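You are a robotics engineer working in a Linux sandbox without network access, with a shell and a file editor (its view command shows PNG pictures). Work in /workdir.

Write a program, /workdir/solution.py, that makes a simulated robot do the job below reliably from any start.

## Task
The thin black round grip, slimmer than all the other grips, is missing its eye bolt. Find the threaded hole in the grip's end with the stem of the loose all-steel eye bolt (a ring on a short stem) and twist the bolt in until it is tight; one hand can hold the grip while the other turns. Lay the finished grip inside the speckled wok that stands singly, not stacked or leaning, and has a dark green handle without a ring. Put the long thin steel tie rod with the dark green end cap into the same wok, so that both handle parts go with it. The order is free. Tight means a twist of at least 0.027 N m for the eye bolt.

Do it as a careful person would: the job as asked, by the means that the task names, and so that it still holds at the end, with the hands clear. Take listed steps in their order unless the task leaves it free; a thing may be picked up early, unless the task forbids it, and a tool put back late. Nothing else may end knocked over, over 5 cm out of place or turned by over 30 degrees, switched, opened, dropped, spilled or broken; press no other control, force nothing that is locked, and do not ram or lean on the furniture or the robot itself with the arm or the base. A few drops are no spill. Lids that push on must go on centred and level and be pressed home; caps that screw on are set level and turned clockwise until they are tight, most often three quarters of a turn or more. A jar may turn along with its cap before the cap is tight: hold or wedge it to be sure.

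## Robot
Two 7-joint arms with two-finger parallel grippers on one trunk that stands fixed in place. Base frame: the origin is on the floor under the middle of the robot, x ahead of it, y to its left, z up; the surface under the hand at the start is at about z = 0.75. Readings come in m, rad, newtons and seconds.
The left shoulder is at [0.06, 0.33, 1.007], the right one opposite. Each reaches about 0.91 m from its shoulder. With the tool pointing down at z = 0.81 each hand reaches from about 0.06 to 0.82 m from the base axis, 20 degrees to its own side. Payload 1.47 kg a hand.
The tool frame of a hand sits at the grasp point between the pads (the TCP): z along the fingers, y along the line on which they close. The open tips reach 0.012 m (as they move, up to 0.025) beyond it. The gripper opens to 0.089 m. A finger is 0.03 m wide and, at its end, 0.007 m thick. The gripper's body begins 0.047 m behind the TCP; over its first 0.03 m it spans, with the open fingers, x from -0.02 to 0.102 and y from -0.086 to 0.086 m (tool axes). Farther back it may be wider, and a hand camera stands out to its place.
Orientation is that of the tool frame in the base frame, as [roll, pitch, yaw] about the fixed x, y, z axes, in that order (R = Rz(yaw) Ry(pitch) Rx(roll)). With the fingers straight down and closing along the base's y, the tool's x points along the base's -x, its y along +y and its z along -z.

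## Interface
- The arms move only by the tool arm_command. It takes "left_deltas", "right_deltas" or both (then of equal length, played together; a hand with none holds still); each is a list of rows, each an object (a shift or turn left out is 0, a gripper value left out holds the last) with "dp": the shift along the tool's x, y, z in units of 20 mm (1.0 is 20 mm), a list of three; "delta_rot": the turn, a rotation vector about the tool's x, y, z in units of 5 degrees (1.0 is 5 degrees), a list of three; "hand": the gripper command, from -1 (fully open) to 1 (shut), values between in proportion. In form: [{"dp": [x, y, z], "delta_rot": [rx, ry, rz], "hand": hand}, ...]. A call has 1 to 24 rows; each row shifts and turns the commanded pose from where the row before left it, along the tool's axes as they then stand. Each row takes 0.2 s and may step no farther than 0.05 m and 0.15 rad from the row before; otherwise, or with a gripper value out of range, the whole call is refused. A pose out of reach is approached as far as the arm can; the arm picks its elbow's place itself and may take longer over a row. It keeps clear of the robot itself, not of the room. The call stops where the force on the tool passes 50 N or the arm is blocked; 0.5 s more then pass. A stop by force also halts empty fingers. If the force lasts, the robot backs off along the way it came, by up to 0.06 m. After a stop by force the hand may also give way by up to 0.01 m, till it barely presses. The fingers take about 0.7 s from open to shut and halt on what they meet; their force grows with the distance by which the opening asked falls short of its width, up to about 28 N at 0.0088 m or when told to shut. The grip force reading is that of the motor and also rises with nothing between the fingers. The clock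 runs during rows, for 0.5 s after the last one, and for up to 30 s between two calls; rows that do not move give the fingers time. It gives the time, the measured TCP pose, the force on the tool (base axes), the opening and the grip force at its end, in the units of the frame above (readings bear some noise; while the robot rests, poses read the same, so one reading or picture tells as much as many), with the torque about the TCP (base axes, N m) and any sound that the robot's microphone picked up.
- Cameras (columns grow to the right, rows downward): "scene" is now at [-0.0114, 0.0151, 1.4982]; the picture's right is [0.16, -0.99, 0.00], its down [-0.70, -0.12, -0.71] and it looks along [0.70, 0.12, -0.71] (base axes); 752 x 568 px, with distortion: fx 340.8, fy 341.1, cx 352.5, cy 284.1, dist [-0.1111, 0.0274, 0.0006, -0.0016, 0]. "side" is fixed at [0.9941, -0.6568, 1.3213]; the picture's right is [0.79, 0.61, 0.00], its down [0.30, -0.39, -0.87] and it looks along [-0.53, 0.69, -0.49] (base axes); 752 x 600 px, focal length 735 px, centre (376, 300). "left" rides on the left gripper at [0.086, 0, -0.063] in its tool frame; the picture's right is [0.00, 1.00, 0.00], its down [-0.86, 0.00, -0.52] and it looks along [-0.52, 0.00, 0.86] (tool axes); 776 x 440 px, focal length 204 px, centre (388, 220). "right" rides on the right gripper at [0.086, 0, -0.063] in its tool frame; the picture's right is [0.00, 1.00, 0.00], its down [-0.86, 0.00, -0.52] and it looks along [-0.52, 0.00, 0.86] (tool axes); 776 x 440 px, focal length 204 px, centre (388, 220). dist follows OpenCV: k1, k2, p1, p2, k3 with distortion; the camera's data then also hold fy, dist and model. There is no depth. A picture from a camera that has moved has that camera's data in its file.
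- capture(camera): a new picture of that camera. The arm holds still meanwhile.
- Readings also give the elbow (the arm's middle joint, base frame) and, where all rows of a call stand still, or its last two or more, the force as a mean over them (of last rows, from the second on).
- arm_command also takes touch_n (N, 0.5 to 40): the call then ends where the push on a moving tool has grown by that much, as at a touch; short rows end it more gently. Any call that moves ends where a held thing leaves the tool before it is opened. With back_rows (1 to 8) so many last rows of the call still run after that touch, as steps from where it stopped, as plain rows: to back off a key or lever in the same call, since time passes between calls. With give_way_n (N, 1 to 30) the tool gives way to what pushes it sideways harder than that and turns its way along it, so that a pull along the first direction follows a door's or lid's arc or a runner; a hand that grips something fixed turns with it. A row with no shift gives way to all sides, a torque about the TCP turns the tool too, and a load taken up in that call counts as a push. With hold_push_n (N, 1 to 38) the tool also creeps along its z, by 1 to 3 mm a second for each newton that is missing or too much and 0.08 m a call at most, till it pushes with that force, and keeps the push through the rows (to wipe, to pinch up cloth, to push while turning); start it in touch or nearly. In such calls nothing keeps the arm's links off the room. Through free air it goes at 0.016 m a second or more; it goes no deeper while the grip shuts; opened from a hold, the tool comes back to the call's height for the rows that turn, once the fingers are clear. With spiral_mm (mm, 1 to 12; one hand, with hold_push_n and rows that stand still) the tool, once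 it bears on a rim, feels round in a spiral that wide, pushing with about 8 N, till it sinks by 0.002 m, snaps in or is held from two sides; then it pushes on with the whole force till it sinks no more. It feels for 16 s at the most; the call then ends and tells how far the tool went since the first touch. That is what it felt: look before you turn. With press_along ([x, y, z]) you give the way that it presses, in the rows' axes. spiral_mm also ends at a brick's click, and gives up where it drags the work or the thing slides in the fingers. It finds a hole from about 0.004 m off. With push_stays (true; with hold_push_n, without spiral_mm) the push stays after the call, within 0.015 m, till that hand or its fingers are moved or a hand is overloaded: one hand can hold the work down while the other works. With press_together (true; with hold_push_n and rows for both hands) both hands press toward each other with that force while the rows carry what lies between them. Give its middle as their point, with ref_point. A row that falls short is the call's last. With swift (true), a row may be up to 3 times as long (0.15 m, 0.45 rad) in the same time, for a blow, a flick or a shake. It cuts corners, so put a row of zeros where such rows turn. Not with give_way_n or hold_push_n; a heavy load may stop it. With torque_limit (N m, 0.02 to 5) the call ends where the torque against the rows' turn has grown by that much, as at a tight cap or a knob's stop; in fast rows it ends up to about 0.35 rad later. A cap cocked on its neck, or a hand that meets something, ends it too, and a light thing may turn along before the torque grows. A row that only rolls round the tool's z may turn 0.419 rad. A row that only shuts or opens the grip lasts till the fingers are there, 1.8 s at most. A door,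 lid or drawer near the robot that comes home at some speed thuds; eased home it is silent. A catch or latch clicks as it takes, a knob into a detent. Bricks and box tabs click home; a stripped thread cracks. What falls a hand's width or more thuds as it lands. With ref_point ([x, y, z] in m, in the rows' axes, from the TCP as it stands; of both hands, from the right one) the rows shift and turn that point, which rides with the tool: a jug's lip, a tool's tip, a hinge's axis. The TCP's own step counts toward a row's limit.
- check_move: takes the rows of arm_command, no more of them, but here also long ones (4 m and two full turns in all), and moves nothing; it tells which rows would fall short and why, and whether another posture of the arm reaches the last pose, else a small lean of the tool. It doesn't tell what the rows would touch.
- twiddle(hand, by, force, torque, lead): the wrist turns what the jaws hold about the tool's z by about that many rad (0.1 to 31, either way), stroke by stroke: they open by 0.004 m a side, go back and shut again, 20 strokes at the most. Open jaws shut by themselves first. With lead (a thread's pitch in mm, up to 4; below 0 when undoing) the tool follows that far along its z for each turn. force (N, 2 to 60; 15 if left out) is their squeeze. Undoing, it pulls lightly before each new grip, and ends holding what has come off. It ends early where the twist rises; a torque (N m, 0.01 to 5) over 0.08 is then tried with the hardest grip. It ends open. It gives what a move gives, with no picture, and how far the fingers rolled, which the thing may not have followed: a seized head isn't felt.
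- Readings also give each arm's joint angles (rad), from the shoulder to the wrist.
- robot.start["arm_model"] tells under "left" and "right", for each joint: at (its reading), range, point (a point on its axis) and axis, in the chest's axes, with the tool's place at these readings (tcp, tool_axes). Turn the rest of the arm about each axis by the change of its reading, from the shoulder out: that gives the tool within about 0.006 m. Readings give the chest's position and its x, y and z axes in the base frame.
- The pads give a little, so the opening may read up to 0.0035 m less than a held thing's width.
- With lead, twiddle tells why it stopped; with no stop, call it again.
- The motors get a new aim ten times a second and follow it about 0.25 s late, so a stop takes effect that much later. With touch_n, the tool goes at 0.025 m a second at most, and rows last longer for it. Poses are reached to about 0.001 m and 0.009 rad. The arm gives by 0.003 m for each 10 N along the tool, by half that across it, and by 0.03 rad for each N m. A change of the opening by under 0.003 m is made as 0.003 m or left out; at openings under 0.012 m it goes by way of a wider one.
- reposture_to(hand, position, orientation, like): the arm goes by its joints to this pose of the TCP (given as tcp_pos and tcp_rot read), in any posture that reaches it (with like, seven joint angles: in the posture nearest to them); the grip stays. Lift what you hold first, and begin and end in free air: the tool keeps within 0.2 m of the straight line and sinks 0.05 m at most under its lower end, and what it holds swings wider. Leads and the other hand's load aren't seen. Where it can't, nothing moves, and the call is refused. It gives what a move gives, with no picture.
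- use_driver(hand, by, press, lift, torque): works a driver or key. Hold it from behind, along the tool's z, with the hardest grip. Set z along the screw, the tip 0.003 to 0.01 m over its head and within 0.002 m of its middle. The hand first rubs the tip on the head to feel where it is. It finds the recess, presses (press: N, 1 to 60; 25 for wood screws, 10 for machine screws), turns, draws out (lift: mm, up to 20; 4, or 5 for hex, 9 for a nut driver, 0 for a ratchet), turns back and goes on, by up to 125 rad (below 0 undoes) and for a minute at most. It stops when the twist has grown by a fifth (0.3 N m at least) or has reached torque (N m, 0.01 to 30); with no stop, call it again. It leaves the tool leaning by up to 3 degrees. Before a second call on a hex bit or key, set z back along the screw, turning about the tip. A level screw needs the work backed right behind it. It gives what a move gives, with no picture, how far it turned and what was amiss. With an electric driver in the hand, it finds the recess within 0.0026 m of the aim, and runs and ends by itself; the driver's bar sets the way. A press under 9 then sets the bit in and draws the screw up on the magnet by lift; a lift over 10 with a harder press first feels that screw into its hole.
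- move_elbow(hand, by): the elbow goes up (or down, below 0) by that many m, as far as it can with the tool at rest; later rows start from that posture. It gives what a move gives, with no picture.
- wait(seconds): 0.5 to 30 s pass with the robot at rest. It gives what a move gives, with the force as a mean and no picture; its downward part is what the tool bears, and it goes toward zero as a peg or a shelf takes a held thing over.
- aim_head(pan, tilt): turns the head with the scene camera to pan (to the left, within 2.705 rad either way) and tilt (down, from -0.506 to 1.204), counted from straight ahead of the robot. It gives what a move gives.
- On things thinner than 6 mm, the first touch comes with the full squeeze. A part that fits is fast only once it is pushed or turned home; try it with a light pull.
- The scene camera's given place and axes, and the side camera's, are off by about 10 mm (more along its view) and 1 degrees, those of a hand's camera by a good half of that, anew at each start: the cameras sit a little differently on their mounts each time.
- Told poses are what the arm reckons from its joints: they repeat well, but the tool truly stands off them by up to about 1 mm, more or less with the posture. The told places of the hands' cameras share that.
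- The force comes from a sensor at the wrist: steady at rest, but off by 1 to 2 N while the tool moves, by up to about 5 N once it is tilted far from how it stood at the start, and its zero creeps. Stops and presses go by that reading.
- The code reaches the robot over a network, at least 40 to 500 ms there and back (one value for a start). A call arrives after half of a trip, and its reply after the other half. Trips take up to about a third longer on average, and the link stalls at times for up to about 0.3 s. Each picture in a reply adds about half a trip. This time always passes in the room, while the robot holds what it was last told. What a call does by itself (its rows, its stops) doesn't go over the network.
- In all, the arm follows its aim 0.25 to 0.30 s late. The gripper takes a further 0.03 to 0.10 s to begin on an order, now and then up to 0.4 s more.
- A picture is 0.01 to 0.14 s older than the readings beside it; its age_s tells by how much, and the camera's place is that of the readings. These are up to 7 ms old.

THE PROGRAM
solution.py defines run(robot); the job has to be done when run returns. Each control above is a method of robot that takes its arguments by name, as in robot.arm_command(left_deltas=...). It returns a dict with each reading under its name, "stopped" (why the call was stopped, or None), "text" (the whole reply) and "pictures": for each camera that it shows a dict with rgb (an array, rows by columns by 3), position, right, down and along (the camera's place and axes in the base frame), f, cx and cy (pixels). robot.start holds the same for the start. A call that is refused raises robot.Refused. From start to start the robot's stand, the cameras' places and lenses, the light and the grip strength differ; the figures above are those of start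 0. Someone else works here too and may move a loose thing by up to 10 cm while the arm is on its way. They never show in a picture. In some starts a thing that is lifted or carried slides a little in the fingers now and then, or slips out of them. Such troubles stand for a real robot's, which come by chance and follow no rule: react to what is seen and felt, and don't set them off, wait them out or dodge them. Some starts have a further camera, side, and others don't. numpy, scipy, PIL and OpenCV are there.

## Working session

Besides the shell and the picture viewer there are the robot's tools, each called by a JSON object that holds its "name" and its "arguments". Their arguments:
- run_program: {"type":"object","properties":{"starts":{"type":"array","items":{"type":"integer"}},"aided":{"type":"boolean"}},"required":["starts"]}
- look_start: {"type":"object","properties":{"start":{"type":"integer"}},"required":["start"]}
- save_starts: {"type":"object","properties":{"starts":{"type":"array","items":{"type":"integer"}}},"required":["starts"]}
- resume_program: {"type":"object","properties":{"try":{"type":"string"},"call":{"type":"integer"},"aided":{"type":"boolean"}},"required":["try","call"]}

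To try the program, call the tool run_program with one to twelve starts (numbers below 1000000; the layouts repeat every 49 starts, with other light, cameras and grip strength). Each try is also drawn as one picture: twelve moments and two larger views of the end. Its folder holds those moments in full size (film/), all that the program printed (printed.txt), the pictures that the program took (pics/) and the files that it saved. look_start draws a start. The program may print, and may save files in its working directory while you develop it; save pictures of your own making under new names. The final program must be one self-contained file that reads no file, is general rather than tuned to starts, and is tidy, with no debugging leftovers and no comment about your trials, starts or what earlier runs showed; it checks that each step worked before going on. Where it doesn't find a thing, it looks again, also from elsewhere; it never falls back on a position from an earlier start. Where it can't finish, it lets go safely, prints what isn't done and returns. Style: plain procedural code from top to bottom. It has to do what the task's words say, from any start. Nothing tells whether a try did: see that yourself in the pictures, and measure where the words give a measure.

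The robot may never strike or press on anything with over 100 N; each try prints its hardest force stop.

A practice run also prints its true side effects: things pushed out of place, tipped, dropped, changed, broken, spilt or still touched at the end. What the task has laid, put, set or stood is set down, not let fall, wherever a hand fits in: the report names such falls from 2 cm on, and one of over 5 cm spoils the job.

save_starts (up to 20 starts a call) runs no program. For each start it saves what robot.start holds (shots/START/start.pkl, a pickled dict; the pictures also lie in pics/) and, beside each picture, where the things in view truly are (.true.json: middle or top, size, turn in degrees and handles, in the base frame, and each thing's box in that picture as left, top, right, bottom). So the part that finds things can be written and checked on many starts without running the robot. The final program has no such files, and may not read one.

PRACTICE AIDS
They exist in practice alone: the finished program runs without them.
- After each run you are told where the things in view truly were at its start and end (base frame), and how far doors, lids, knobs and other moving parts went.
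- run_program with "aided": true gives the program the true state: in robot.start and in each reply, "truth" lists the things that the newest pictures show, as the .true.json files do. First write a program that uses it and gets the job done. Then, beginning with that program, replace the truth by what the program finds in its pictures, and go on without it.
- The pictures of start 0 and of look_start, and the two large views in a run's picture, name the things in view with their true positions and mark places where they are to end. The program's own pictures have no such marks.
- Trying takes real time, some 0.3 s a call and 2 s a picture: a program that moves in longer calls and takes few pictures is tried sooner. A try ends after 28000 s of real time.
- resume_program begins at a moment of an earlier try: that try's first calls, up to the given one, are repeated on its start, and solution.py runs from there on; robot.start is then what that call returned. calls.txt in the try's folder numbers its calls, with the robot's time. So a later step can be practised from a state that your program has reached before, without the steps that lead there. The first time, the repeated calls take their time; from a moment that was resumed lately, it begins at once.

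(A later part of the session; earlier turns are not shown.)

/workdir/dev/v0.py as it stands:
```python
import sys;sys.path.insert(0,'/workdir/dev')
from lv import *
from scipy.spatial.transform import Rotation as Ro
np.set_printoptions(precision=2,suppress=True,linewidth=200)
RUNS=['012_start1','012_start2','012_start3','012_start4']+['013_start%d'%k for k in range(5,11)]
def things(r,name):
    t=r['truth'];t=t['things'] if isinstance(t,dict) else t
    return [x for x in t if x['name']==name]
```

```bash
cd /workdir && wc -l dev/main.py && cat dev/main.py | sed -n 1,380p
```

```text
744 dev/main.py
"""Screws the loose eye bolt into the thin grip and lays the tie rod and the grip into the single speckled wok.

The left hand looks, picks and carries. It passes the eye bolt to the right hand, stem down, and holds the grip upright
while the right hand feels for the hole and turns the bolt in. Lengths are in metres, those of drawings in millimetres.
"""
import cv2
import numpy as np
from scipy.spatial.transform import Rotation

UP = np.array([0.0, 0.0, 1.0])
SIDE = {'left': 1, 'right': -1}
TABLE = 0.75
WOK_RADIUS, WOK_RIM = 0.1585, TABLE + 0.088
FULL_OPENING = 0.089
FINGERTIP = np.array([0.0135, 0.049, 0.012])    # the corner of an open finger that its camera sees, in the tool frame
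REACH = 0.675                                   # how far from its shoulder the left hand picks things up
WIRE = 0.0046                                   # the thickness of the bolt's ring and stem
TIGHT = 0.12                                    # N m: more than is asked, so as to stand clear of the sensor's noise
FAINT = 0.82                                    # the share of a sure score that is enough for the best match to be had
WOOD, STEEL, BLACK, GREEN = (155, 143, 118), (205, 205, 205), (50, 50, 54), (45, 85, 85)

# Each thing is drawn from above, along the axis from its ring or blunt end to its thin end. On that axis the hand
# looks from "look" and grasps at "hold", and "middle" is half way along it. "tint" mixes the colours so that its body
# comes out dark, "least" is the score of a sure match and "rough" holds what differs when it is only to be moved.
THINGS = {
    'tie rod': dict(frame=(-48, 100, 22), rings=[-29], bars=[(-15, 19, 14, GREEN), (19, 99, 1.8, STEEL)],
                    height=0.014, tint=(1, 0, 0), weights=(1, 3), pitch=0.002, least=0.7,
                    look=0.06, hold=0.002, middle=0.027, berth=0.02,
                    opening=0.048, clearance=0.004, width=0.028, slack=0.003,
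                    rough=dict(opening=0.042, clearance=0.002, lean=0.3)),
    'eye bolt': dict(frame=(-22, 34, 22), rings=[0], bars=[(13, 28, 1.8, STEEL)],
                     height=0.003, tint=(1, 0, 0), weights=(0, 1), pitch=0.0015, least=0.58,
                     look=0.02, hold=0.009, middle=0.006, berth=-0.03,
                     opening=0.041, clearance=0.0, width=0.029, slack=0.003,
                     rough=dict(opening=0.055, clearance=0.001, width=0.036, slack=0.01, lean=0)),
    'grip': dict(frame=(-82, 86, 20), rings=[], bars=[(-74, 60, 11, BLACK), (60, 77, 6.5, BLACK)],
                 height=0.011, tint=(-1.5, 3.3, -1.5), weights=(1, 0), pitch=0.003, least=0.75,
                 look=0.03, hold=-0.031, middle=-0.016, berth=0.08,
                 opening=0.043, clearance=0.003, width=0.022, slack=0.003,
                 rough=dict(opening=0.036, clearance=0.001, hold=-0.045, lean=0.3)),
}

# The left hand works level, with its x up; the right hand points down and closes along the left hand's z.
LEVEL_YAW = np.radians(-100)
TURNING_YAW = LEVEL_YAW - np.pi / 2
RING_IN_LEFT = np.array([0.009, 0.0, 0.0225])
AXIS_DEPTH, HOVER_HEIGHT, TURNING_HEIGHT = 0.0155, 0.115, 0.077

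NOW = {}                                        # the latest readings
HELD = {}                                       # what each hand has closed on
KNOWN = {}                                      # what has been found out on the way


class Trouble(Exception):
    """A step did not work."""


class Hidden(Trouble):
    """A thing cannot be seen, or the fingers cannot get at it."""


# ---------------------------------------------------------------------------------------------------------- moving

def heading(angle):
    return np.array([np.cos(angle), np.sin(angle), 0.0])


def wrap(angle):
    return (angle + np.pi) % (2 * np.pi) - np.pi


def at_height(point, height):
    return np.array([point[0], point[1], height])


def pointing_down(yaw):
    return np.c_[heading(yaw), heading(yaw - np.pi / 2), -UP]


def leaning(yaw, lean):
    """Pointing down, but with the fingertips swung to the left of the tool's x."""
    return Rotation.from_rotvec(heading(yaw) * lean).as_matrix() @ pointing_down(yaw)


def pose(hand):
    return np.array(NOW[hand + '_tcp_pos']), Rotation.from_euler('xyz', NOW[hand + '_tcp_rot']).as_matrix()


def from_shoulder(hand, point):
    """The level distance and the bearing of a point from that hand's shoulder."""
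    ahead, aside = point[0] - 0.06, point[1] - 0.33 * SIDE[hand]
    return np.hypot(ahead, aside), np.arctan2(aside, ahead)


def command(robot, hand, rows, **options):
    """Plays the rows and tells whether all of them ran."""
    for first in range(0, len(rows), 24):
        NOW.update(robot.arm_command(**{hand + '_deltas': rows[first:first + 24]}, **options))
        if NOW['stopped']:
            return False
    return True


def glide(robot, hand, target, axes=None, step=0.04, **options):
    position, present = pose(hand)
    turn = np.zeros(3) if axes is None else Rotation.from_matrix(present.T @ axes).as_rotvec()
    count = int(max(np.linalg.norm(target - position) / step, np.linalg.norm(turn) / 0.14)) + 1
    rows = []
    for done in range(count):
        frame = present @ Rotation.from_rotvec(turn * done / count).as_matrix()
        rows.append({'dp': (frame.T @ (target - position) / count / 0.02).tolist(),
                     'delta_rot': (np.degrees(turn) / count / 5).tolist()})
    return command(robot, hand, rows, **options)


def move(robot, hand, target, axes=None, step=0.04, within=0.01):
    """The round grip is carried gently: dropped at speed, it would roll off the table."""
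    if holds(hand) and HELD[hand] == 'grip':
        step = min(step, 0.01)
    for _ in range(3):
        if not glide(robot, hand, target, axes, step):
            raise Trouble('the %s hand was stopped on its way' % hand)
        if np.linalg.norm(pose(hand)[0] - target) < within:
            return
    if np.linalg.norm(pose(hand)[0] - target) > max(within, 0.004):
        raise Trouble('the %s hand cannot reach its aim' % hand)


def travel(robot, hand, target, yaw=None, within=0.01):
    """Goes to the target pointing down. It turns the short way round unless that would pass the wrist's stop."""
    side, bearing = SIDE[hand], from_shoulder(hand, target)[1]
    if yaw is None:
        yaw = np.pi + side * max(0, side * bearing + 0.4)
    if pose(hand)[1][2, 2] > -0.7:
        move(robot, hand, pose(hand)[0], pointing_down(yaw))
    position, present = pose(hand)
    start = np.arctan2(present[1, 1], present[0, 1]) + np.pi / 2
    wrist, turn = side * NOW[hand + '_joint angles'][6], wrap(yaw - start)
    wrist += wrap(start - bearing - wrist) + turn
    if abs(wrist) > np.pi + 0.15:
        turn -= 2 * np.pi * np.sign(wrist)
    legs = int(abs(turn) / 2.5) + 1
    for leg in range(1, legs):
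        move(robot, hand, position + (target - position) * leg / legs, pointing_down(start + turn * leg / legs))
    move(robot, hand, target, pointing_down(yaw), within=within)


def raise_elbow(robot, hand):
    """Long swings let the elbow sag sideways, which shows as a twist of the forearm."""
    if abs(NOW[hand + '_joint angles'][4]) > 0.45:
        NOW.update(robot.move_elbow(hand=hand, by=0.2))


def park(robot, hand):
    travel(robot, hand, np.array([0.32, 0.48 * SIDE[hand], TABLE + 0.27]))


def make_room(robot, y):
    """Takes the right hand aside, low over the table, if the left one could not work at y otherwise."""
    if pose('right')[0][1] > y - 0.19:
        travel(robot, 'right', np.array([KNOWN['table'][0] - 0.01, y - 0.22, TABLE + 0.11]))


def shift(robot, hand, by, step=0.015):
    move(robot, hand, pose(hand)[0] + by, step=step)


def touch_down(robot, hand, lowest, step=0.003, force=1.5):
    """Lowers the hand gently and tells whether it met something."""
    return not glide(robot, hand, at_height(pose(hand)[0], lowest), step=step, touch_n=force)


def jaws(robot, hand, opening):
    HELD.pop(hand, None)
    command(robot, hand, [{'hand': 1 - 2 * opening / FULL_OPENING}])


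def holds(hand):
    return hand in HELD and NOW[hand + '_grip_width'] > 0.002


def check_hold(hand, width, slack=0.003):
    if abs(NOW[hand + '_grip_width'] - width) > slack:
        raise Trouble('the %s hand has no good hold' % hand)


def clasp(robot, hand, name, width, slack=0.003):
    if width < 0.008:
        jaws(robot, hand, 0.008)
    jaws(robot, hand, 0)
    HELD[hand] = name
    check_hold(hand, width, slack)


# ---------------------------------------------------------------------------------------------------------- seeing

def find_fingertip(grey, side):
    outline = np.array([[-6, 0], [6, 0], [7, 2], [9.5, 3], [13, 17], [-16.5, 17]]) * [-side, 1] + [18, 7]
    shape = cv2.fillPoly(np.ones((96, 144), np.float32), [np.int32(outline * 4)], 0)
    left, top = grey.shape[1] // 2 + side * 100 - 60, grey.shape[0] // 2 + 5
    window = cv2.resize(grey[top:top + 100, left:left + 120], None, fx=4, fy=4, interpolation=cv2.INTER_CUBIC)
    scores = cv2.matchTemplate(window, cv2.GaussianBlur(shape, (0, 0), 3), cv2.TM_CCOEFF_NORMED)
    _, score, _, corner = cv2.minMaxLoc(scores)
    return score, np.array(corner) / 4 + [left + 18, top + 7]


def calibrate(robot, hand):
    """Works out how a hand's camera sits on its mount from where it sees the open fingertips."""
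    jaws(robot, hand, FULL_OPENING)
    brightest = 0
    for count, (x, y) in enumerate([(0.31, -0.02), (0.33, 0.06), (0.29, 0.14), (0.36, 0.1), (0.27, 0.0)]):
        travel(robot, hand, np.array([x, y * SIDE[hand], TABLE + 0.17]))
        picture = robot.capture(camera=hand)['pictures'][hand]
        brightest = np.maximum(brightest, np.float32(picture['rgb']).mean(axis=2))
        (first_score, first), (second_score, second) = find_fingertip(brightest, -1), find_fingertip(brightest, 1)
        if count and min(first_score, second_score) > 0.85:
            break
    else:
        raise Trouble('the %s camera does not show the fingertips clearly' % hand)
    depth = picture['f'] * 2 * FINGERTIP[1] / np.linalg.norm(second - first)
    seen = np.append(((first + second) / 2 - [picture['cx'], picture['cy']]) / picture['f'], 1) * depth
    position, axes = pose(hand)
    told = np.array([picture['right'], picture['down'], picture['along']])
    roll = Rotation.from_rotvec(UP * np.arctan2(*(second - first)[::-1])).as_matrix()
    between_tips = position + axes @ (FINGERTIP * [1, 0, 1])
    KNOWN[hand + ' mount'] = roll, told @ (between_tips - picture['position']) - roll.T @ seen


def look(robot, hand='left'):
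    picture = robot.capture(camera=hand)['pictures'][hand]
    told = np.array([picture['right'], picture['down'], picture['along']])
    roll, offset = KNOWN[hand + ' mount']
    lens = np.array([[picture['f'], 0, picture['cx'] - 0.5], [0, picture['f'], picture['cy'] - 0.5], [0, 0, 1]])
    return dict(rgb=np.float32(picture['rgb']), position=picture['position'] + told.T @ offset, lens=lens @ roll @ told)


def flat_view(view, corner, across, down, size):
    """The picture laid on a plane: its pixel (column, row) shows the point corner + column * across + row * down."""
    warp = view['lens'] @ np.c_[across, down, corner - view['position']]
    return cv2.warpPerspective(view['rgb'], warp, size, flags=cv2.INTER_LINEAR | cv2.WARP_INVERSE_MAP,
                               borderMode=cv2.BORDER_REPLICATE)


def drawing(thing, pitch):
    back, front, side = thing['frame']
    columns, rows = round((front - back) / pitch / 1000), round(2 * side / pitch / 1000)
    x, y = np.meshgrid(back + (np.arange(4 * columns) - 1.5) * pitch * 250,
                       (np.arange(4 * rows) - 1.5) * pitch * 250 - side)
    image = np.full(x.shape + (3,), WOOD, np.float32)
    for start, end, half_width, colour in thing['bars']:
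        image[(x > start) & (x < end) & (abs(y) < half_width)] = colour
    for middle in thing['rings']:
        image[abs(np.hypot(x - middle, y) - 12.5) < 1.8] = STEEL
    return cv2.GaussianBlur(cv2.resize(image, (columns, rows), interpolation=cv2.INTER_AREA), (0, 0), 0.7)


def marks(image, thing, pitch):
    """What a thing is known by: bodies darker than both their sides, and the thin bright lines of steel."""
    light = np.log(cv2.GaussianBlur(image, (0, 0), max(0.4, 0.0007 / pitch)) + 10)
    wide, thin = (2 * round(half / pitch) + 1 for half in (0.019, 0.004))
    bodies = cv2.morphologyEx(light @ np.float32(thing['tint']), cv2.MORPH_BLACKHAT, np.ones((wide, 1)))
    lines = cv2.morphologyEx(light[..., 2], cv2.MORPH_TOPHAT, cv2.getStructuringElement(cv2.MORPH_ELLIPSE, (thin, thin)))
    return np.dstack([np.minimum(bodies, 0.7) * thing['weights'][0], np.minimum(lines, 0.2) * thing['weights'][1]])


def on_free_table(x, y):
    """Whether places, counted from the table's middle, lie clear of its edges and of what stands along its back."""
    return (x > -0.135) & (x < np.where(y > -0.33, 0.215, 0.12)) & (y < 0.29)


def best_match(view, thing, middle, reach, angles, pitch):
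    """The score, place and heading that fit the thing best on the free table before the wok.

    Seams and shadows may have the right shape, but they lack the contrast.
    """
    template = marks(drawing(thing, pitch), thing, pitch)
    least_contrast = 0.22 * cv2.matchTemplate(template, template, cv2.TM_CCOEFF)[0, 0]
    back, _, side = np.array(thing['frame']) / 1000
    steps = pitch * np.arange(-round(reach / pitch), round(reach / pitch) + 1)
    size = (len(steps) + template.shape[1] - 1, len(steps) + template.shape[0] - 1)
    middle = at_height(middle, TABLE + thing['height'])
    best = (-1, middle, 0)
    for angle in angles:
        along, across = heading(angle), heading(angle + np.pi / 2)
        corner = middle + along * (steps[0] + back) + across * (steps[0] - side)
        seen = marks(flat_view(view, corner, along * pitch, across * pitch, size), thing, pitch)
        scores, contrast = (cv2.matchTemplate(seen, template, kind) for kind in (cv2.TM_CCOEFF_NORMED, cv2.TM_CCOEFF))
        x, y = (middle[i] - KNOWN['table'][i] + steps * along[i] + steps[:, None] * across[i] for i in (0, 1))
        scores[(contrast < least_contrast) | ~on_free_table(x, y)] = -1
        _, score, _, (column, row) = cv2.minMaxLoc(scores)
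        if score > best[0]:
            best = (score, middle + steps[column] * along + steps[row] * across, angle)
    return best


def locate(view, name, middle, reach):
    thing = THINGS[name]
    _, place, _ = best_match(view, thing, middle, reach, np.radians(np.arange(0, 360, 10)), thing['pitch'])
    _, place, angle = best_match(view, thing, place, 0.015, np.radians(np.arange(0, 360, 3)), 0.001)
    return best_match(view, thing, place, 0.002, angle + np.radians(np.arange(-6, 6.1, 0.5)), 0.0005)


def locate_wok(view, middle, reach, least):
    """Only a wok that stands singly has a whole, level rim at one wok's height above the table.

    The camera's errors make the rim look a little smaller or larger than it is, so several sizes are tried.
    """
    pitch, radii = 0.002, WOK_RADIUS * np.linspace(0.96, 1.04, 7)
    margin, count = round(radii[-1] / pitch) + 2, 2 * round(reach / pitch)
    corner = at_height(np.array(middle) - reach, WOK_RIM)
    size = count + 2 * margin
    flat = flat_view(view, corner - [margin * pitch, margin * pitch, 0], [pitch, 0, 0], [0, pitch, 0], (size, size))
    light = np.log(cv2.GaussianBlur(flat.mean(axis=2), (0, 0), 0.7) + 10)
    scores = np.zeros((len(radii), count, count), np.float32)
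    for index, radius in enumerate(radii):
        for angle in np.radians(np.arange(0, 360, 4)):
            rim, inside = (np.int32(np.round(heading(angle) * (radius - inset) / pitch)) + margin for inset in (0, 0.006))
            rise = light[rim[1]:, rim[0]:][:count, :count] - light[inside[1]:, inside[0]:][:count, :count]
            scores[index] += np.clip(rise / 0.25, -1, 1) / 90
    _, score, _, (column, row) = cv2.minMaxLoc(scores.max(axis=0))
    return corner + [column * pitch, row * pitch, 0] if score > least else None


def wok_contents(view, wok):
    """The line along which something coloured already lies in the wok: its offset from the middle and its heading."""
    pitch, half = 0.002, 50
    corner = at_height(wok - half * pitch, TABLE + 0.016)
    flat = flat_view(view, corner, [pitch, 0, 0], [0, pitch, 0], (2 * half, 2 * half))
    rows, columns = np.nonzero(np.ptp(flat, axis=2) > np.maximum(45, 0.45 * flat.max(axis=2)))
    points = (np.c_[columns, rows] - half) * pitch
    points = points[np.linalg.norm(points, axis=1) < half * pitch]
    if len(points) < 50:
        return 0.03, -np.pi / 2
    along = np.linalg.eigh(np.cov(points.T))[1][:, 1]
    yaw = np.arctan2(-abs(along[1]), -along[0] * np.sign(along[1]))
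    return points.mean(axis=0) @ heading(yaw + np.pi / 2)[:2], yaw


def find_wok(robot):
    """Notes the wok, what lies in it and the middle of the free table before it."""
    peering = Rotation.from_rotvec([0, -0.26, 0]).as_matrix() @ pointing_down(np.pi)
    for x, y in [(0.56, 0.1), (0.55, 0.22), (0.5, -0.02), (0.46, 0.1)]:
        move(robot, 'left', np.array([x, y, TABLE + 0.35]), peering)
        view = look(robot)
        wok = locate_wok(view, (0.7, 0.05), 0.4, 0.75)
        if wok is not None:
            KNOWN.update(wok=wok, contents=wok_contents(view, wok), table=at_height(wok - [0.33, 0, 0], TABLE))
            return
    raise Trouble('no wok that stands singly is to be seen')


def search(robot, name, first=0):
    """Looks from one place after another till the thing is seen for sure, and gives its place and heading."""
    lookouts = [(0.39, 0.0, 0.28), (0.36, -0.22, 0.24), (0.36, 0.18, 0.2), (0.46, -0.08, 0.2), (0.3, -0.08, 0.2)]
    matches = []
    for lookout in lookouts[first:] + lookouts[:first]:
        make_room(robot, lookout[1])
        travel(robot, 'left', np.array(lookout) + TABLE * UP)
        raise_elbow(robot, 'left')
        matches.append(locate(look(robot), name, lookout, 0.45))
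        if matches[-1][0] > THINGS[name]['least']:
            break
    score, place, angle = max(matches, key=lambda match: match[0])
    if score < THINGS[name]['least'] * FAINT:
        raise Hidden('the %s is not to be seen on the table' % name)
    return place, angle


# ------------------------------------------------------------------------------------------------ picking and laying

def toward_clutter(place):
    """The heading to what is most in the way: the wok if it is near, else the things along the table's back."""
    ahead, aside, _ = KNOWN['wok'] - place
    return np.clip(np.arctan2(aside, ahead), -0.7, 0.7) if np.hypot(ahead, aside) < WOK_RADIUS + 0.1 else 0


def cramped(place):
    """Whether the wok or its neighbours may be in the hand's way there."""
    return place[0] > KNOWN['table'][0] + 0.1
```

```bash
cd /workdir && cat dev/main.py | sed -n 380,800p
```

```text
def either_way_round(name, place, angle, wanted):
    """The place and heading to go by if it does not matter which way round the thing sits in the fingers."""
    thing = THINGS[name]
    if name == 'eye bolt':
        return place + heading(angle) * thing['middle'] - heading(wanted) * thing['hold'], wanted
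    return place, angle if np.cos(angle - wanted) > 0 else angle + np.pi


def approach(robot, hand, name, place, angle, rough):
    """Brings the hand just over the thing, looking anew at each stop, and gives its place and heading."""
    thing = THINGS[name]
    close = False
    if rough:
        place, angle = either_way_round(name, place, angle, toward_clutter(place))
    for _ in range(8):
        offset, height = (thing['hold'], 0.06) if close else (thing['look'], 0.13)
        target = at_height(place + heading(angle) * offset, TABLE + height)
        if hand == 'left':
            make_room(robot, target[1])
        travel(robot, hand, target, angle + np.pi)
        view = look(robot, hand)
        score, *found = max((locate(view, name, place, reach) for reach in (0.01, 0.12)), key=lambda match: match[0])
        if rough:
            found = either_way_round(name, *found, angle)
        steady = np.linalg.norm(found[0] - place) < (0.007 if close else 0.02) and abs(wrap(found[1] - angle)) < 0.2
        if score > thing['least'] * (FAINT if steady else 1):
            if steady and (close or rough):
                return found
            (place, angle), close = found, steady
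        elif close:
            close = False
        else:
            break
    raise Hidden('the %s is not where it was seen' % name)


def grasp(robot, hand, name, found, rough=False):
    """A rough grasp serves only to move the thing: it keeps the hand's bulk away from the wok and draws the thing out."""
    thing = {**THINGS[name], **THINGS[name]['rough']} if rough else THINGS[name]
    jaws(robot, hand, 0.06)
    place, angle = approach(robot, hand, name, *found, rough)
    jaws(robot, hand, thing['opening'])
    tight_spot = rough and cramped(place)
    lean = thing['lean'] * np.clip(2 * np.sin(angle - toward_clutter(place)), -1, 1) if tight_spot else 0
    target = place + heading(angle) * thing['hold'] + heading(angle + np.pi / 2) * lean * 0.02
    move(robot, hand, at_height(target, pose(hand)[0][2] - 0.005), leaning(angle + np.pi, lean), within=0.001)
    touched = touch_down(robot, hand, TABLE + 0.015, step=0.002)
    if not touched or pose(hand)[0][2] > TABLE + 0.027 + thing['clearance'] + 0.025 * abs(lean):
        shift(robot, hand, UP * 0.06)
        raise Hidden('the fingers did not get down beside the %s' % name)
    if thing['clearance']:
        shift(robot, hand, UP * thing['clearance'])
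    try:
        clasp(robot, hand, name, thing['width'], thing['slack'])
    except Trouble:
        jaws(robot, hand, thing['opening'])
        shift(robot, hand, UP * 0.06)
        raise Hidden('the fingers did not close on the %s' % name)
    if tight_spot:
        shift(robot, hand, np.array([-0.07, 0, 0.01]), step=0.007)
    shift(robot, hand, UP * 0.04, step=0.01)
    check_hold(hand, thing['width'], thing['slack'])


def set_down(robot, hand, y=None):
    """Lays what the hand holds on the table, at y or else on that thing's own place. An upright bolt is tipped over."""
    thing = THINGS[HELD[hand]]
    berth = KNOWN['table'] + [thing['hold'] - thing['middle'], thing['berth'], 0.11]
    if y is not None:
        berth[1] = y
    travel(robot, hand, berth, np.pi)
    width = NOW[hand + '_grip_width']
    if width < 0.01:
        move(robot, hand, berth, leaning(np.pi, -0.4))
    touch_down(robot, hand, TABLE + 0.02, force=8)
    jaws(robot, hand, max(width + 0.015, 0.04))
    shift(robot, hand, UP * 0.08)


def pick(robot, name):
    """Takes the thing into the left hand. One that lies awkwardly, or too far right, is first fetched to the middle."""
    found = search(robot, name)
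    if from_shoulder('left', found[0])[0] < REACH and not cramped(found[0]):
        try:
            grasp(robot, 'left', name, found)
            return
        except Hidden:
            found = search(robot, name, first=3)
    if from_shoulder('left', found[0])[0] < REACH:
        grasp(robot, 'left', name, found, rough=True)
        set_down(robot, 'left')
    else:
        KNOWN['chances'] = 0
        park(robot, 'left')
        if holds('right'):
            set_down(robot, 'right')
        if 'right mount' not in KNOWN:
            calibrate(robot, 'right')
        grasp(robot, 'right', name, found, rough=True)
        set_down(robot, 'right')
        park(robot, 'right')
    grasp(robot, 'left', name, search(robot, name))


def place_in_wok(name, gap):
    """The tool's pose over the wok, beside what lies in it, leaning outward as far as the reach demands."""
    thing = THINGS[name]
    offset, yaw = KNOWN['contents']
    target = KNOWN['wok'] + heading(yaw + np.pi / 2) * (offset - gap) + heading(yaw) * (thing['middle'] - thing['hold'])
    lean = np.clip((from_shoulder('left', target)[0] - 0.695) / 0.24, 0, 0.5)
    return target + UP * 0.047, leaning(yaw, lean)


def lay_in_wok(robot, name, gap):
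    """Crosses the rim by feel, as the load may have tipped in the fingers, and lets go only when it rests."""
    width = THINGS[name]['width']
    over, axes = place_in_wok(name, gap)
    travel(robot, 'left', KNOWN['wok'] + [-0.28, -0.03, 0.047], KNOWN['contents'][1])
    move(robot, 'left', np.array([KNOWN['wok'][0] - 0.2, over[1], over[2]]), axes)
    if not glide(robot, 'left', over, axes, step=0.008, touch_n=2):
        raise Trouble('the %s did not get over the rim' % name)
    wok = locate_wok(look(robot), KNOWN['wok'], 0.12, 0.45)
    if wok is not None:
        KNOWN['wok'] = wok
    over, axes = place_in_wok(name, gap)
    if np.linalg.norm(over - pose('left')[0]) > 0.015:
        move(robot, 'left', over, axes)
    move(robot, 'left', at_height(over, WOK_RIM - 0.008), axes, step=0.02)
    touched = touch_down(robot, 'left', TABLE + 0.02)
    check_hold('left', width)
    if not touched or pose('left')[0][2] > WOK_RIM - 0.025:
        raise Trouble('the %s did not come to rest in the wok' % name)
    jaws(robot, 'left', width + 0.008)
    move(robot, 'left', over + UP * 0.02, axes, step=0.02)


# --------------------------------------------------------------------------------------------------- fitting the bolt

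def hold_level(robot):
    """Brings the left hand over the middle of the table and turns it so that its load stands upright."""
    spot = np.array([KNOWN['table'][0] + 0.01, -0.02, TABLE + 0.125])
    travel(robot, 'left', spot, np.pi)
    move(robot, 'left', spot, np.c_[UP, np.cross(heading(LEVEL_YAW), UP), heading(LEVEL_YAW)], within=0.002)
    check_hold('left', THINGS[HELD['left']]['width'])
    return pose('left')


def bring_right(robot, target):
    travel(robot, 'right', target + [0, -0.06, 0.02], TURNING_YAW)
    travel(robot, 'right', target, TURNING_YAW, within=0.0008)


def hand_over_bolt(robot):
    """Passes the bolt by its ring to the right hand and notes that hand's offset from the left with the stem in line."""
    left, axes = hold_level(robot)
    ring = left + axes @ RING_IN_LEFT
    jaws(robot, 'right', 0.025)
    bring_right(robot, ring + UP * 0.048)
    if not touch_down(robot, 'right', ring[2] + 0.026, step=0.002):
        raise Trouble('the right hand did not meet the left fingers')
    shift(robot, 'right', UP * 0.001)
    clasp(robot, 'right', 'eye bolt', WIRE, 0.001)

    # The left fingers clamp the stem, which straightens it, while the right ones take a deeper hold.
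    jaws(robot, 'left', 0.04)
    shift(robot, 'right', UP * 0.025 + axes[:, 2] * (AXIS_DEPTH - RING_IN_LEFT[2]))
    check_hold('right', WIRE, 0.001)
    clasp(robot, 'left', 'eye bolt', WIRE, 0.0015)
    jaws(robot, 'right', 0.02)
    shift(robot, 'right', UP * -0.014)
    clasp(robot, 'right', 'eye bolt', WIRE, 0.001)
    KNOWN['in line'], KNOWN['chances'] = pose('right')[0] - pose('left')[0], 2
    jaws(robot, 'left', 0.06)
    shift(robot, 'right', UP * 0.025)


def turn_right(robot, angle, degrees_a_row, **options):
    count = int(abs(np.degrees(angle)) / degrees_a_row) + 1
    return command(robot, 'right', [{'delta_rot': [0, 0, np.degrees(angle) / count / 5]}] * count, **options)


def start_thread(robot, over):
    """Feels the stem into the hole, turns it under a light push and pulls to learn whether the thread has caught.

    Gives the height of the hand at which it did.
    """
    for spiral in (4, 7):
        travel(robot, 'right', over, TURNING_YAW, within=0.0008)
        check_hold('right', WIRE, 0.001)
        weight = NOW['right_force'][2]
        if not touch_down(robot, 'right', over[2] - 0.06, step=0.002):
            break
        command(robot, 'right', [{}] * 2, hold_push_n=6, spiral_mm=spiral)
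        turn_right(robot, np.pi, 12, hold_push_n=4)
        depth = pose('right')[0][2]
        for _ in range(12):
            shift(robot, 'right', UP * 0.0015)
            if NOW['right_force'][2] < weight - 1.5:
                return depth
            if pose('right')[0][2] > depth + 0.005:
                break
        move(robot, 'right', at_height(pose('right')[0], over[2]))
    raise Trouble('the thread did not catch')


def snug_up(robot, idle_twist):
    """Turns on in small steps and tells whether the bolt resists as a tight one does."""
    for _ in range(8):
        command(robot, 'right', [{'delta_rot': [0, 0, 0.6]}, {}, {}])
        if NOW['right_ft_torque'][2] > idle_twist + TIGHT:
            return True
    return False


def screw_in(robot, height):
    """Turns the bolt by half turns, centring the hand on the bolt by the side force of each."""
    first_force = None
    KNOWN['threaded'] = False
    for _ in range(20):
        last_force = np.array(NOW['right_force'])
        jaws(robot, 'right', 0.044)
        idle_force, idle_twist = np.array(NOW['right_force']), NOW['right_ft_torque'][2]
        mean_force = ((idle_force if first_force is None else first_force) + last_force) / 2 - idle_force
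        move(robot, 'right', at_height(pose('right')[0] + np.clip(mean_force / 1400, -0.002, 0.002), height))
        if NOW['right_joint angles'][6] > 0.3:
            turn_right(robot, -np.pi, 22)
        clasp(robot, 'right', 'eye bolt', WIRE, 0.004)
        KNOWN['threaded'] = True
        check_hold('left', THINGS['grip']['width'])
        first_force = np.array(NOW['right_force'])
        if not turn_right(robot, 1.0 - NOW['right_joint angles'][6], 8, torque_limit=0.06) and snug_up(robot, idle_twist):
            return
    raise Trouble('the bolt does not get tight')


# ------------------------------------------------------------------------------------------------------------ the job

def get_ready(robot):
    park(robot, 'right')
    calibrate(robot, 'left')
    find_wok(robot)


def put_tie_rod(robot):
    pick(robot, 'tie rod')
    lay_in_wok(robot, 'tie rod', 0.044)


def tip_over_bolt(robot):
    """Passes the right fingers under the way that they carry the bolt, just above what lies flat on the table."""
    park(robot, 'left')
    jaws(robot, 'right', 0.02)
    start = np.array([KNOWN['table'][0] - 0.01, -0.42, TABLE + 0.054])
    travel(robot, 'right', start + UP * 0.06, np.pi)
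    move(robot, 'right', start)
    glide(robot, 'right', start * [1, 0, 1], step=0.01, touch_n=3)
    shift(robot, 'right', UP * 0.06)
    park(robot, 'right')


def pick_bolt(robot):
    """A bolt that cannot be seen or reached may have fallen against the grip or have come to stand on its stem."""
    try:
        pick(robot, 'eye bolt')
    except Hidden:
        pick(robot, 'grip')
        y = pose('left')[0][1]
        set_down(robot, 'left', y + 0.12 if y < 0.05 else y - 0.12)
        tip_over_bolt(robot)
        pick(robot, 'eye bolt')


def fit_bolt(robot):
    if not holds('right') and not KNOWN['threaded']:
        KNOWN['chances'] = 0
        pick_bolt(robot)
        hand_over_bolt(robot)
    pick(robot, 'grip')
    left, _ = hold_level(robot)
    over = at_height(left + KNOWN['in line'], left[2] + HOVER_HEIGHT)
    height = left[2] + TURNING_HEIGHT
    if KNOWN['threaded']:
        jaws(robot, 'right', 0.044)
        bring_right(robot, over + UP * 0.015)
    else:
        KNOWN['chances'] -= 1
        check_hold('right', WIRE, 0.001)
        bring_right(robot, over)
        height = min(height, start_thread(robot, over) - 0.001)
    screw_in(robot, height)
    jaws(robot, 'right', 0.044)
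    shift(robot, 'right', UP * 0.05)
    park(robot, 'right')


def put_grip(robot):
    if not holds('left'):
        pick(robot, 'grip')
    lay_in_wok(robot, 'grip', 0.074)


def recover(robot):
    """Parts the hands and lays down what they hold, save a bolt that has chances left to find the hole."""
    if np.linalg.norm((pose('right')[0] - pose('left')[0])[:2]) < 0.1:
        if holds('right') and (KNOWN['threaded'] or holds('left') and HELD['left'] == 'eye bolt'):
            jaws(robot, 'right', 0.044 if KNOWN['threaded'] else 0.02)
        shift(robot, 'right', UP * 0.05)
    make_room(robot, pose('left')[0][1])
    position = pose('left')[0]
    if position[2] < WOK_RIM + 0.03:
        move(robot, 'left', at_height(position, WOK_RIM + 0.047), step=0.02)
    if holds('left'):
        if position[0] > KNOWN['wok'][0] - 0.21:
            shift(robot, 'left', np.array([-0.03, 0, 0.07]))
            shift(robot, 'left', np.array([KNOWN['wok'][0] - 0.25 - position[0], 0, 0]), step=0.04)
        set_down(robot, 'left')
    if holds('right') and KNOWN['chances'] < 1:
        park(robot, 'left')
        set_down(robot, 'right')
    if not holds('right'):
        park(robot, 'right')


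def persist(robot, step, tries):
    """Tries a step till it works, putting things in order after every setback, and tells whether it did.

    It gives up sooner on a thing that stays hidden.
    """
    misses = 0
    for _ in range(tries):
        try:
            if KNOWN['setback']:
                recover(robot)
                KNOWN['setback'] = False
            step(robot)
            return True
        except (Trouble, robot.Refused) as trouble:
            print('Setback:', trouble)
            KNOWN['setback'] = True
            misses = misses + 1 if isinstance(trouble, Hidden) else 0
            if misses == 4:
                break
    return False


def withdraw(robot):
    KNOWN['chances'] = 0
    recover(robot)
    travel(robot, 'left', np.array([0.38, 0.2, TABLE + 0.3]))


def run(robot):
    NOW.update(robot.start)
    KNOWN.update(setback=False, threaded=False, chances=0)
    ready = persist(robot, get_ready, 2)
    rod_laid = ready and persist(robot, put_tie_rod, 10)
    tight = ready and persist(robot, fit_bolt, 30)
    grip_laid = tight and persist(robot, put_grip, 15)
    persist(robot, withdraw, 3)
    steps = {'laying the tie rod into the wok': rod_laid, 'screwing the eye bolt tight': tight,
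             'laying the grip into the wok': grip_laid}
    undone = [step for step, done in steps.items() if not done]
    print('Not done: ' + ', '.join(undone) if undone else 'All done.')
```

```bash
cd /workdir && ls runs | tail -20 && cat dev/drop.py && cat dev/tail.py && cat dev/tr.py
```

```text
027_start78
027_start79
027_start80
027_start81
027_start82
027_start83
027_start84
027_start85
027_start86
027_start87
028_start0
028_start1
028_start2
028_start3
028_start4
028_start5
029_start1
029_start2
029_start3
029_start5


def bolt_truth(robot):
    r = robot.capture(camera='left')
    c = [t['centre'] for t in (r.get('truth') or []) if t['name'] == 'eye bolt' and (t['centre'][2] < 0.762 or t['centre'][0] < KNOWN['table'][0] + 0.1)]
    return np.array(c[0]) if c else None


def run(robot):
    NOW.update(robot.start)
    KNOWN.update(setback=False, threaded=False, chances=0)
    persist(robot, get_ready, 2)
    persist(robot, put_tie_rod, 5)
    rng = np.random.default_rng(int(robot.start['left_tcp_pos'][0] * 1e6))
    out = []
    for n in range(9):
        def fetch(robot):
            KNOWN['chances'] = 0
            pick_bolt(robot)
            hand_over_bolt(robot)
        if not persist(robot, fetch, 12):
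            print('LOST')
            break
        try:
            turned = n % 3 == 0
            x, z = KNOWN['table'][0] - 0.01, rng.uniform(0.95, 1.01)
            shift(robot, 'right', np.array([0, -0.08, 0]))
            if turned:
                p = KNOWN['table'] + [rng.uniform(0.12, 0.165), rng.uniform(-0.33, -0.2), 0.075]
                park(robot, 'left')
                travel(robot, 'right', p + UP * 0.06, np.pi)
                move(robot, 'right', p, leaning(np.pi, -0.4))
                jaws(robot, 'right', 0.04)
                shift(robot, 'right', np.array([-0.05, 0, 0.08]))
                v = 0
            else:
                travel(robot, 'right', np.array([x, rng.uniform(-0.36, -0.25), z]), TURNING_YAW)
                axes = pose('right')[1]
                v = rng.uniform(0.02, 0.04)
                rows = [{'dp': (axes.T @ np.array([0, v, 0]) / 0.02).tolist()} for _ in range(4)]
                rows[2]['hand'] = 0.3
                command(robot, 'right', rows)
            HELD.pop('right', None)
            park(robot, 'right')
            travel(robot, 'left', np.array([0.39, -0.1, 1.03]))
            c = bolt_truth(robot)
            out.append('%s z%.0f %s' % ('AB'[turned], z * 1e3, 'none' if c is None else str(((c - KNOWN['table']) * 1e3).round())))
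        except Trouble as t:
            KNOWN['setback'] = True
    print('DROPS', ' | '.join(out))


import inspect, pickle, traceback
_LOG = []
class _Proxy:
    def __init__(self, robot):
        self._r = robot; self.start = robot.start; self.Refused = robot.Refused
        _LOG.append(('start', {k: v for k, v in robot.start.items() if k != 'pictures'}, robot.start.get('pictures', {})))
    def __getattr__(self, name):
        def call(**kw):
            stack = [f.function for f in inspect.stack(0)[1:] if f.filename.endswith('solution.py')]
            r = getattr(self._r, name)(**kw)
            d = {k: v for k, v in r.items() if k != 'pictures'}
            d['call'] = name; d['args'] = kw; d['stack'] = stack[::-1]; d['known'] = dict(KNOWN)
            _LOG.append((stack[2] if name == 'capture' and stack[0] == 'look' and stack[1] == 'x' else stack[1] if stack[0] == 'look' else stack[0], d, r.get('pictures', {})))
            return r
        return call
_run = run
def run(robot):
    try:
        _run(_Proxy(robot))
    except Exception as e:
        print('EXC', repr(e)[:200], [f.name for f in traceback.extract_tb(e.__traceback__)][1:])
    finally:
        pickle.dump(_LOG, open('log.pkl', 'wb'))
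exec(open('/workdir/dev/v0.py').read())
np.set_printoptions(precision=1,suppress=True,linewidth=250)
def inhand(r):
    out=''
    if 'truth' not in r or 'time' not in r:return out
    for h in('left','right'):
        p=np.array(r[h+'_tcp_pos']);R=Ro.from_euler('xyz',r[h+'_tcp_rot']).as_matrix()
        for n,s in(('eye bolt','bolt'),('thin round grip','grip'),('tie rod end cap','cap')):
            for t in things(r,n):
                d=R.T@(np.array(t['centre'])-p)*1e3
                if abs(d[1])<8 and np.linalg.norm(d)<65 and r[h+'_grip_width']<0.035:out+=' %s/%s %s y%s t%s'%(s,h[0],' '.join('%.1f'%x for x in d),t.get('yaw',''),t.get('tilt',''))
    return out
def line(i,r):
    if 'time' not in r:return '%3d %s capture'%(i,'>'.join(r['stack'][1:]))
    a=r.get('args',{});h='left' if 'left_deltas' in a else 'right'
    ex=[l[:70] for l in r['text'].split('\n') if not l.startswith(('left_','right_','left j','right j','chest','head','time','stopped'))]
    return '%3d %5.1f %s %s %s F%s Tz%.2f w%.1f q%.2f%s %s %s'%(i,r['time'],'>'.join(x[:9] for x in r.get('stack',['',''])[1:] if x not in('command','glide','_run')),h[0],' '.join('%.1f'%(x*1e3) for x in r[h+'_tcp_pos']),np.array(r[h+'_force']),r[h+'_ft_torque'][2],r[h+'_grip_width']*1e3,r[h+'_joint angles'][6],inhand(r),(r['stopped'] or '')[11:62],ex or '')
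if __name__=='__main__':
    L=load(sys.argv[1]);a,b=(list(map(int,sys.argv[2:4]))+[10**6])[:2] if len(sys.argv)>2 else (0,10**6)
    for i,(t,r,p) in enumerate(L):
        if a<=i<=b and i:print(line(i,r))
```

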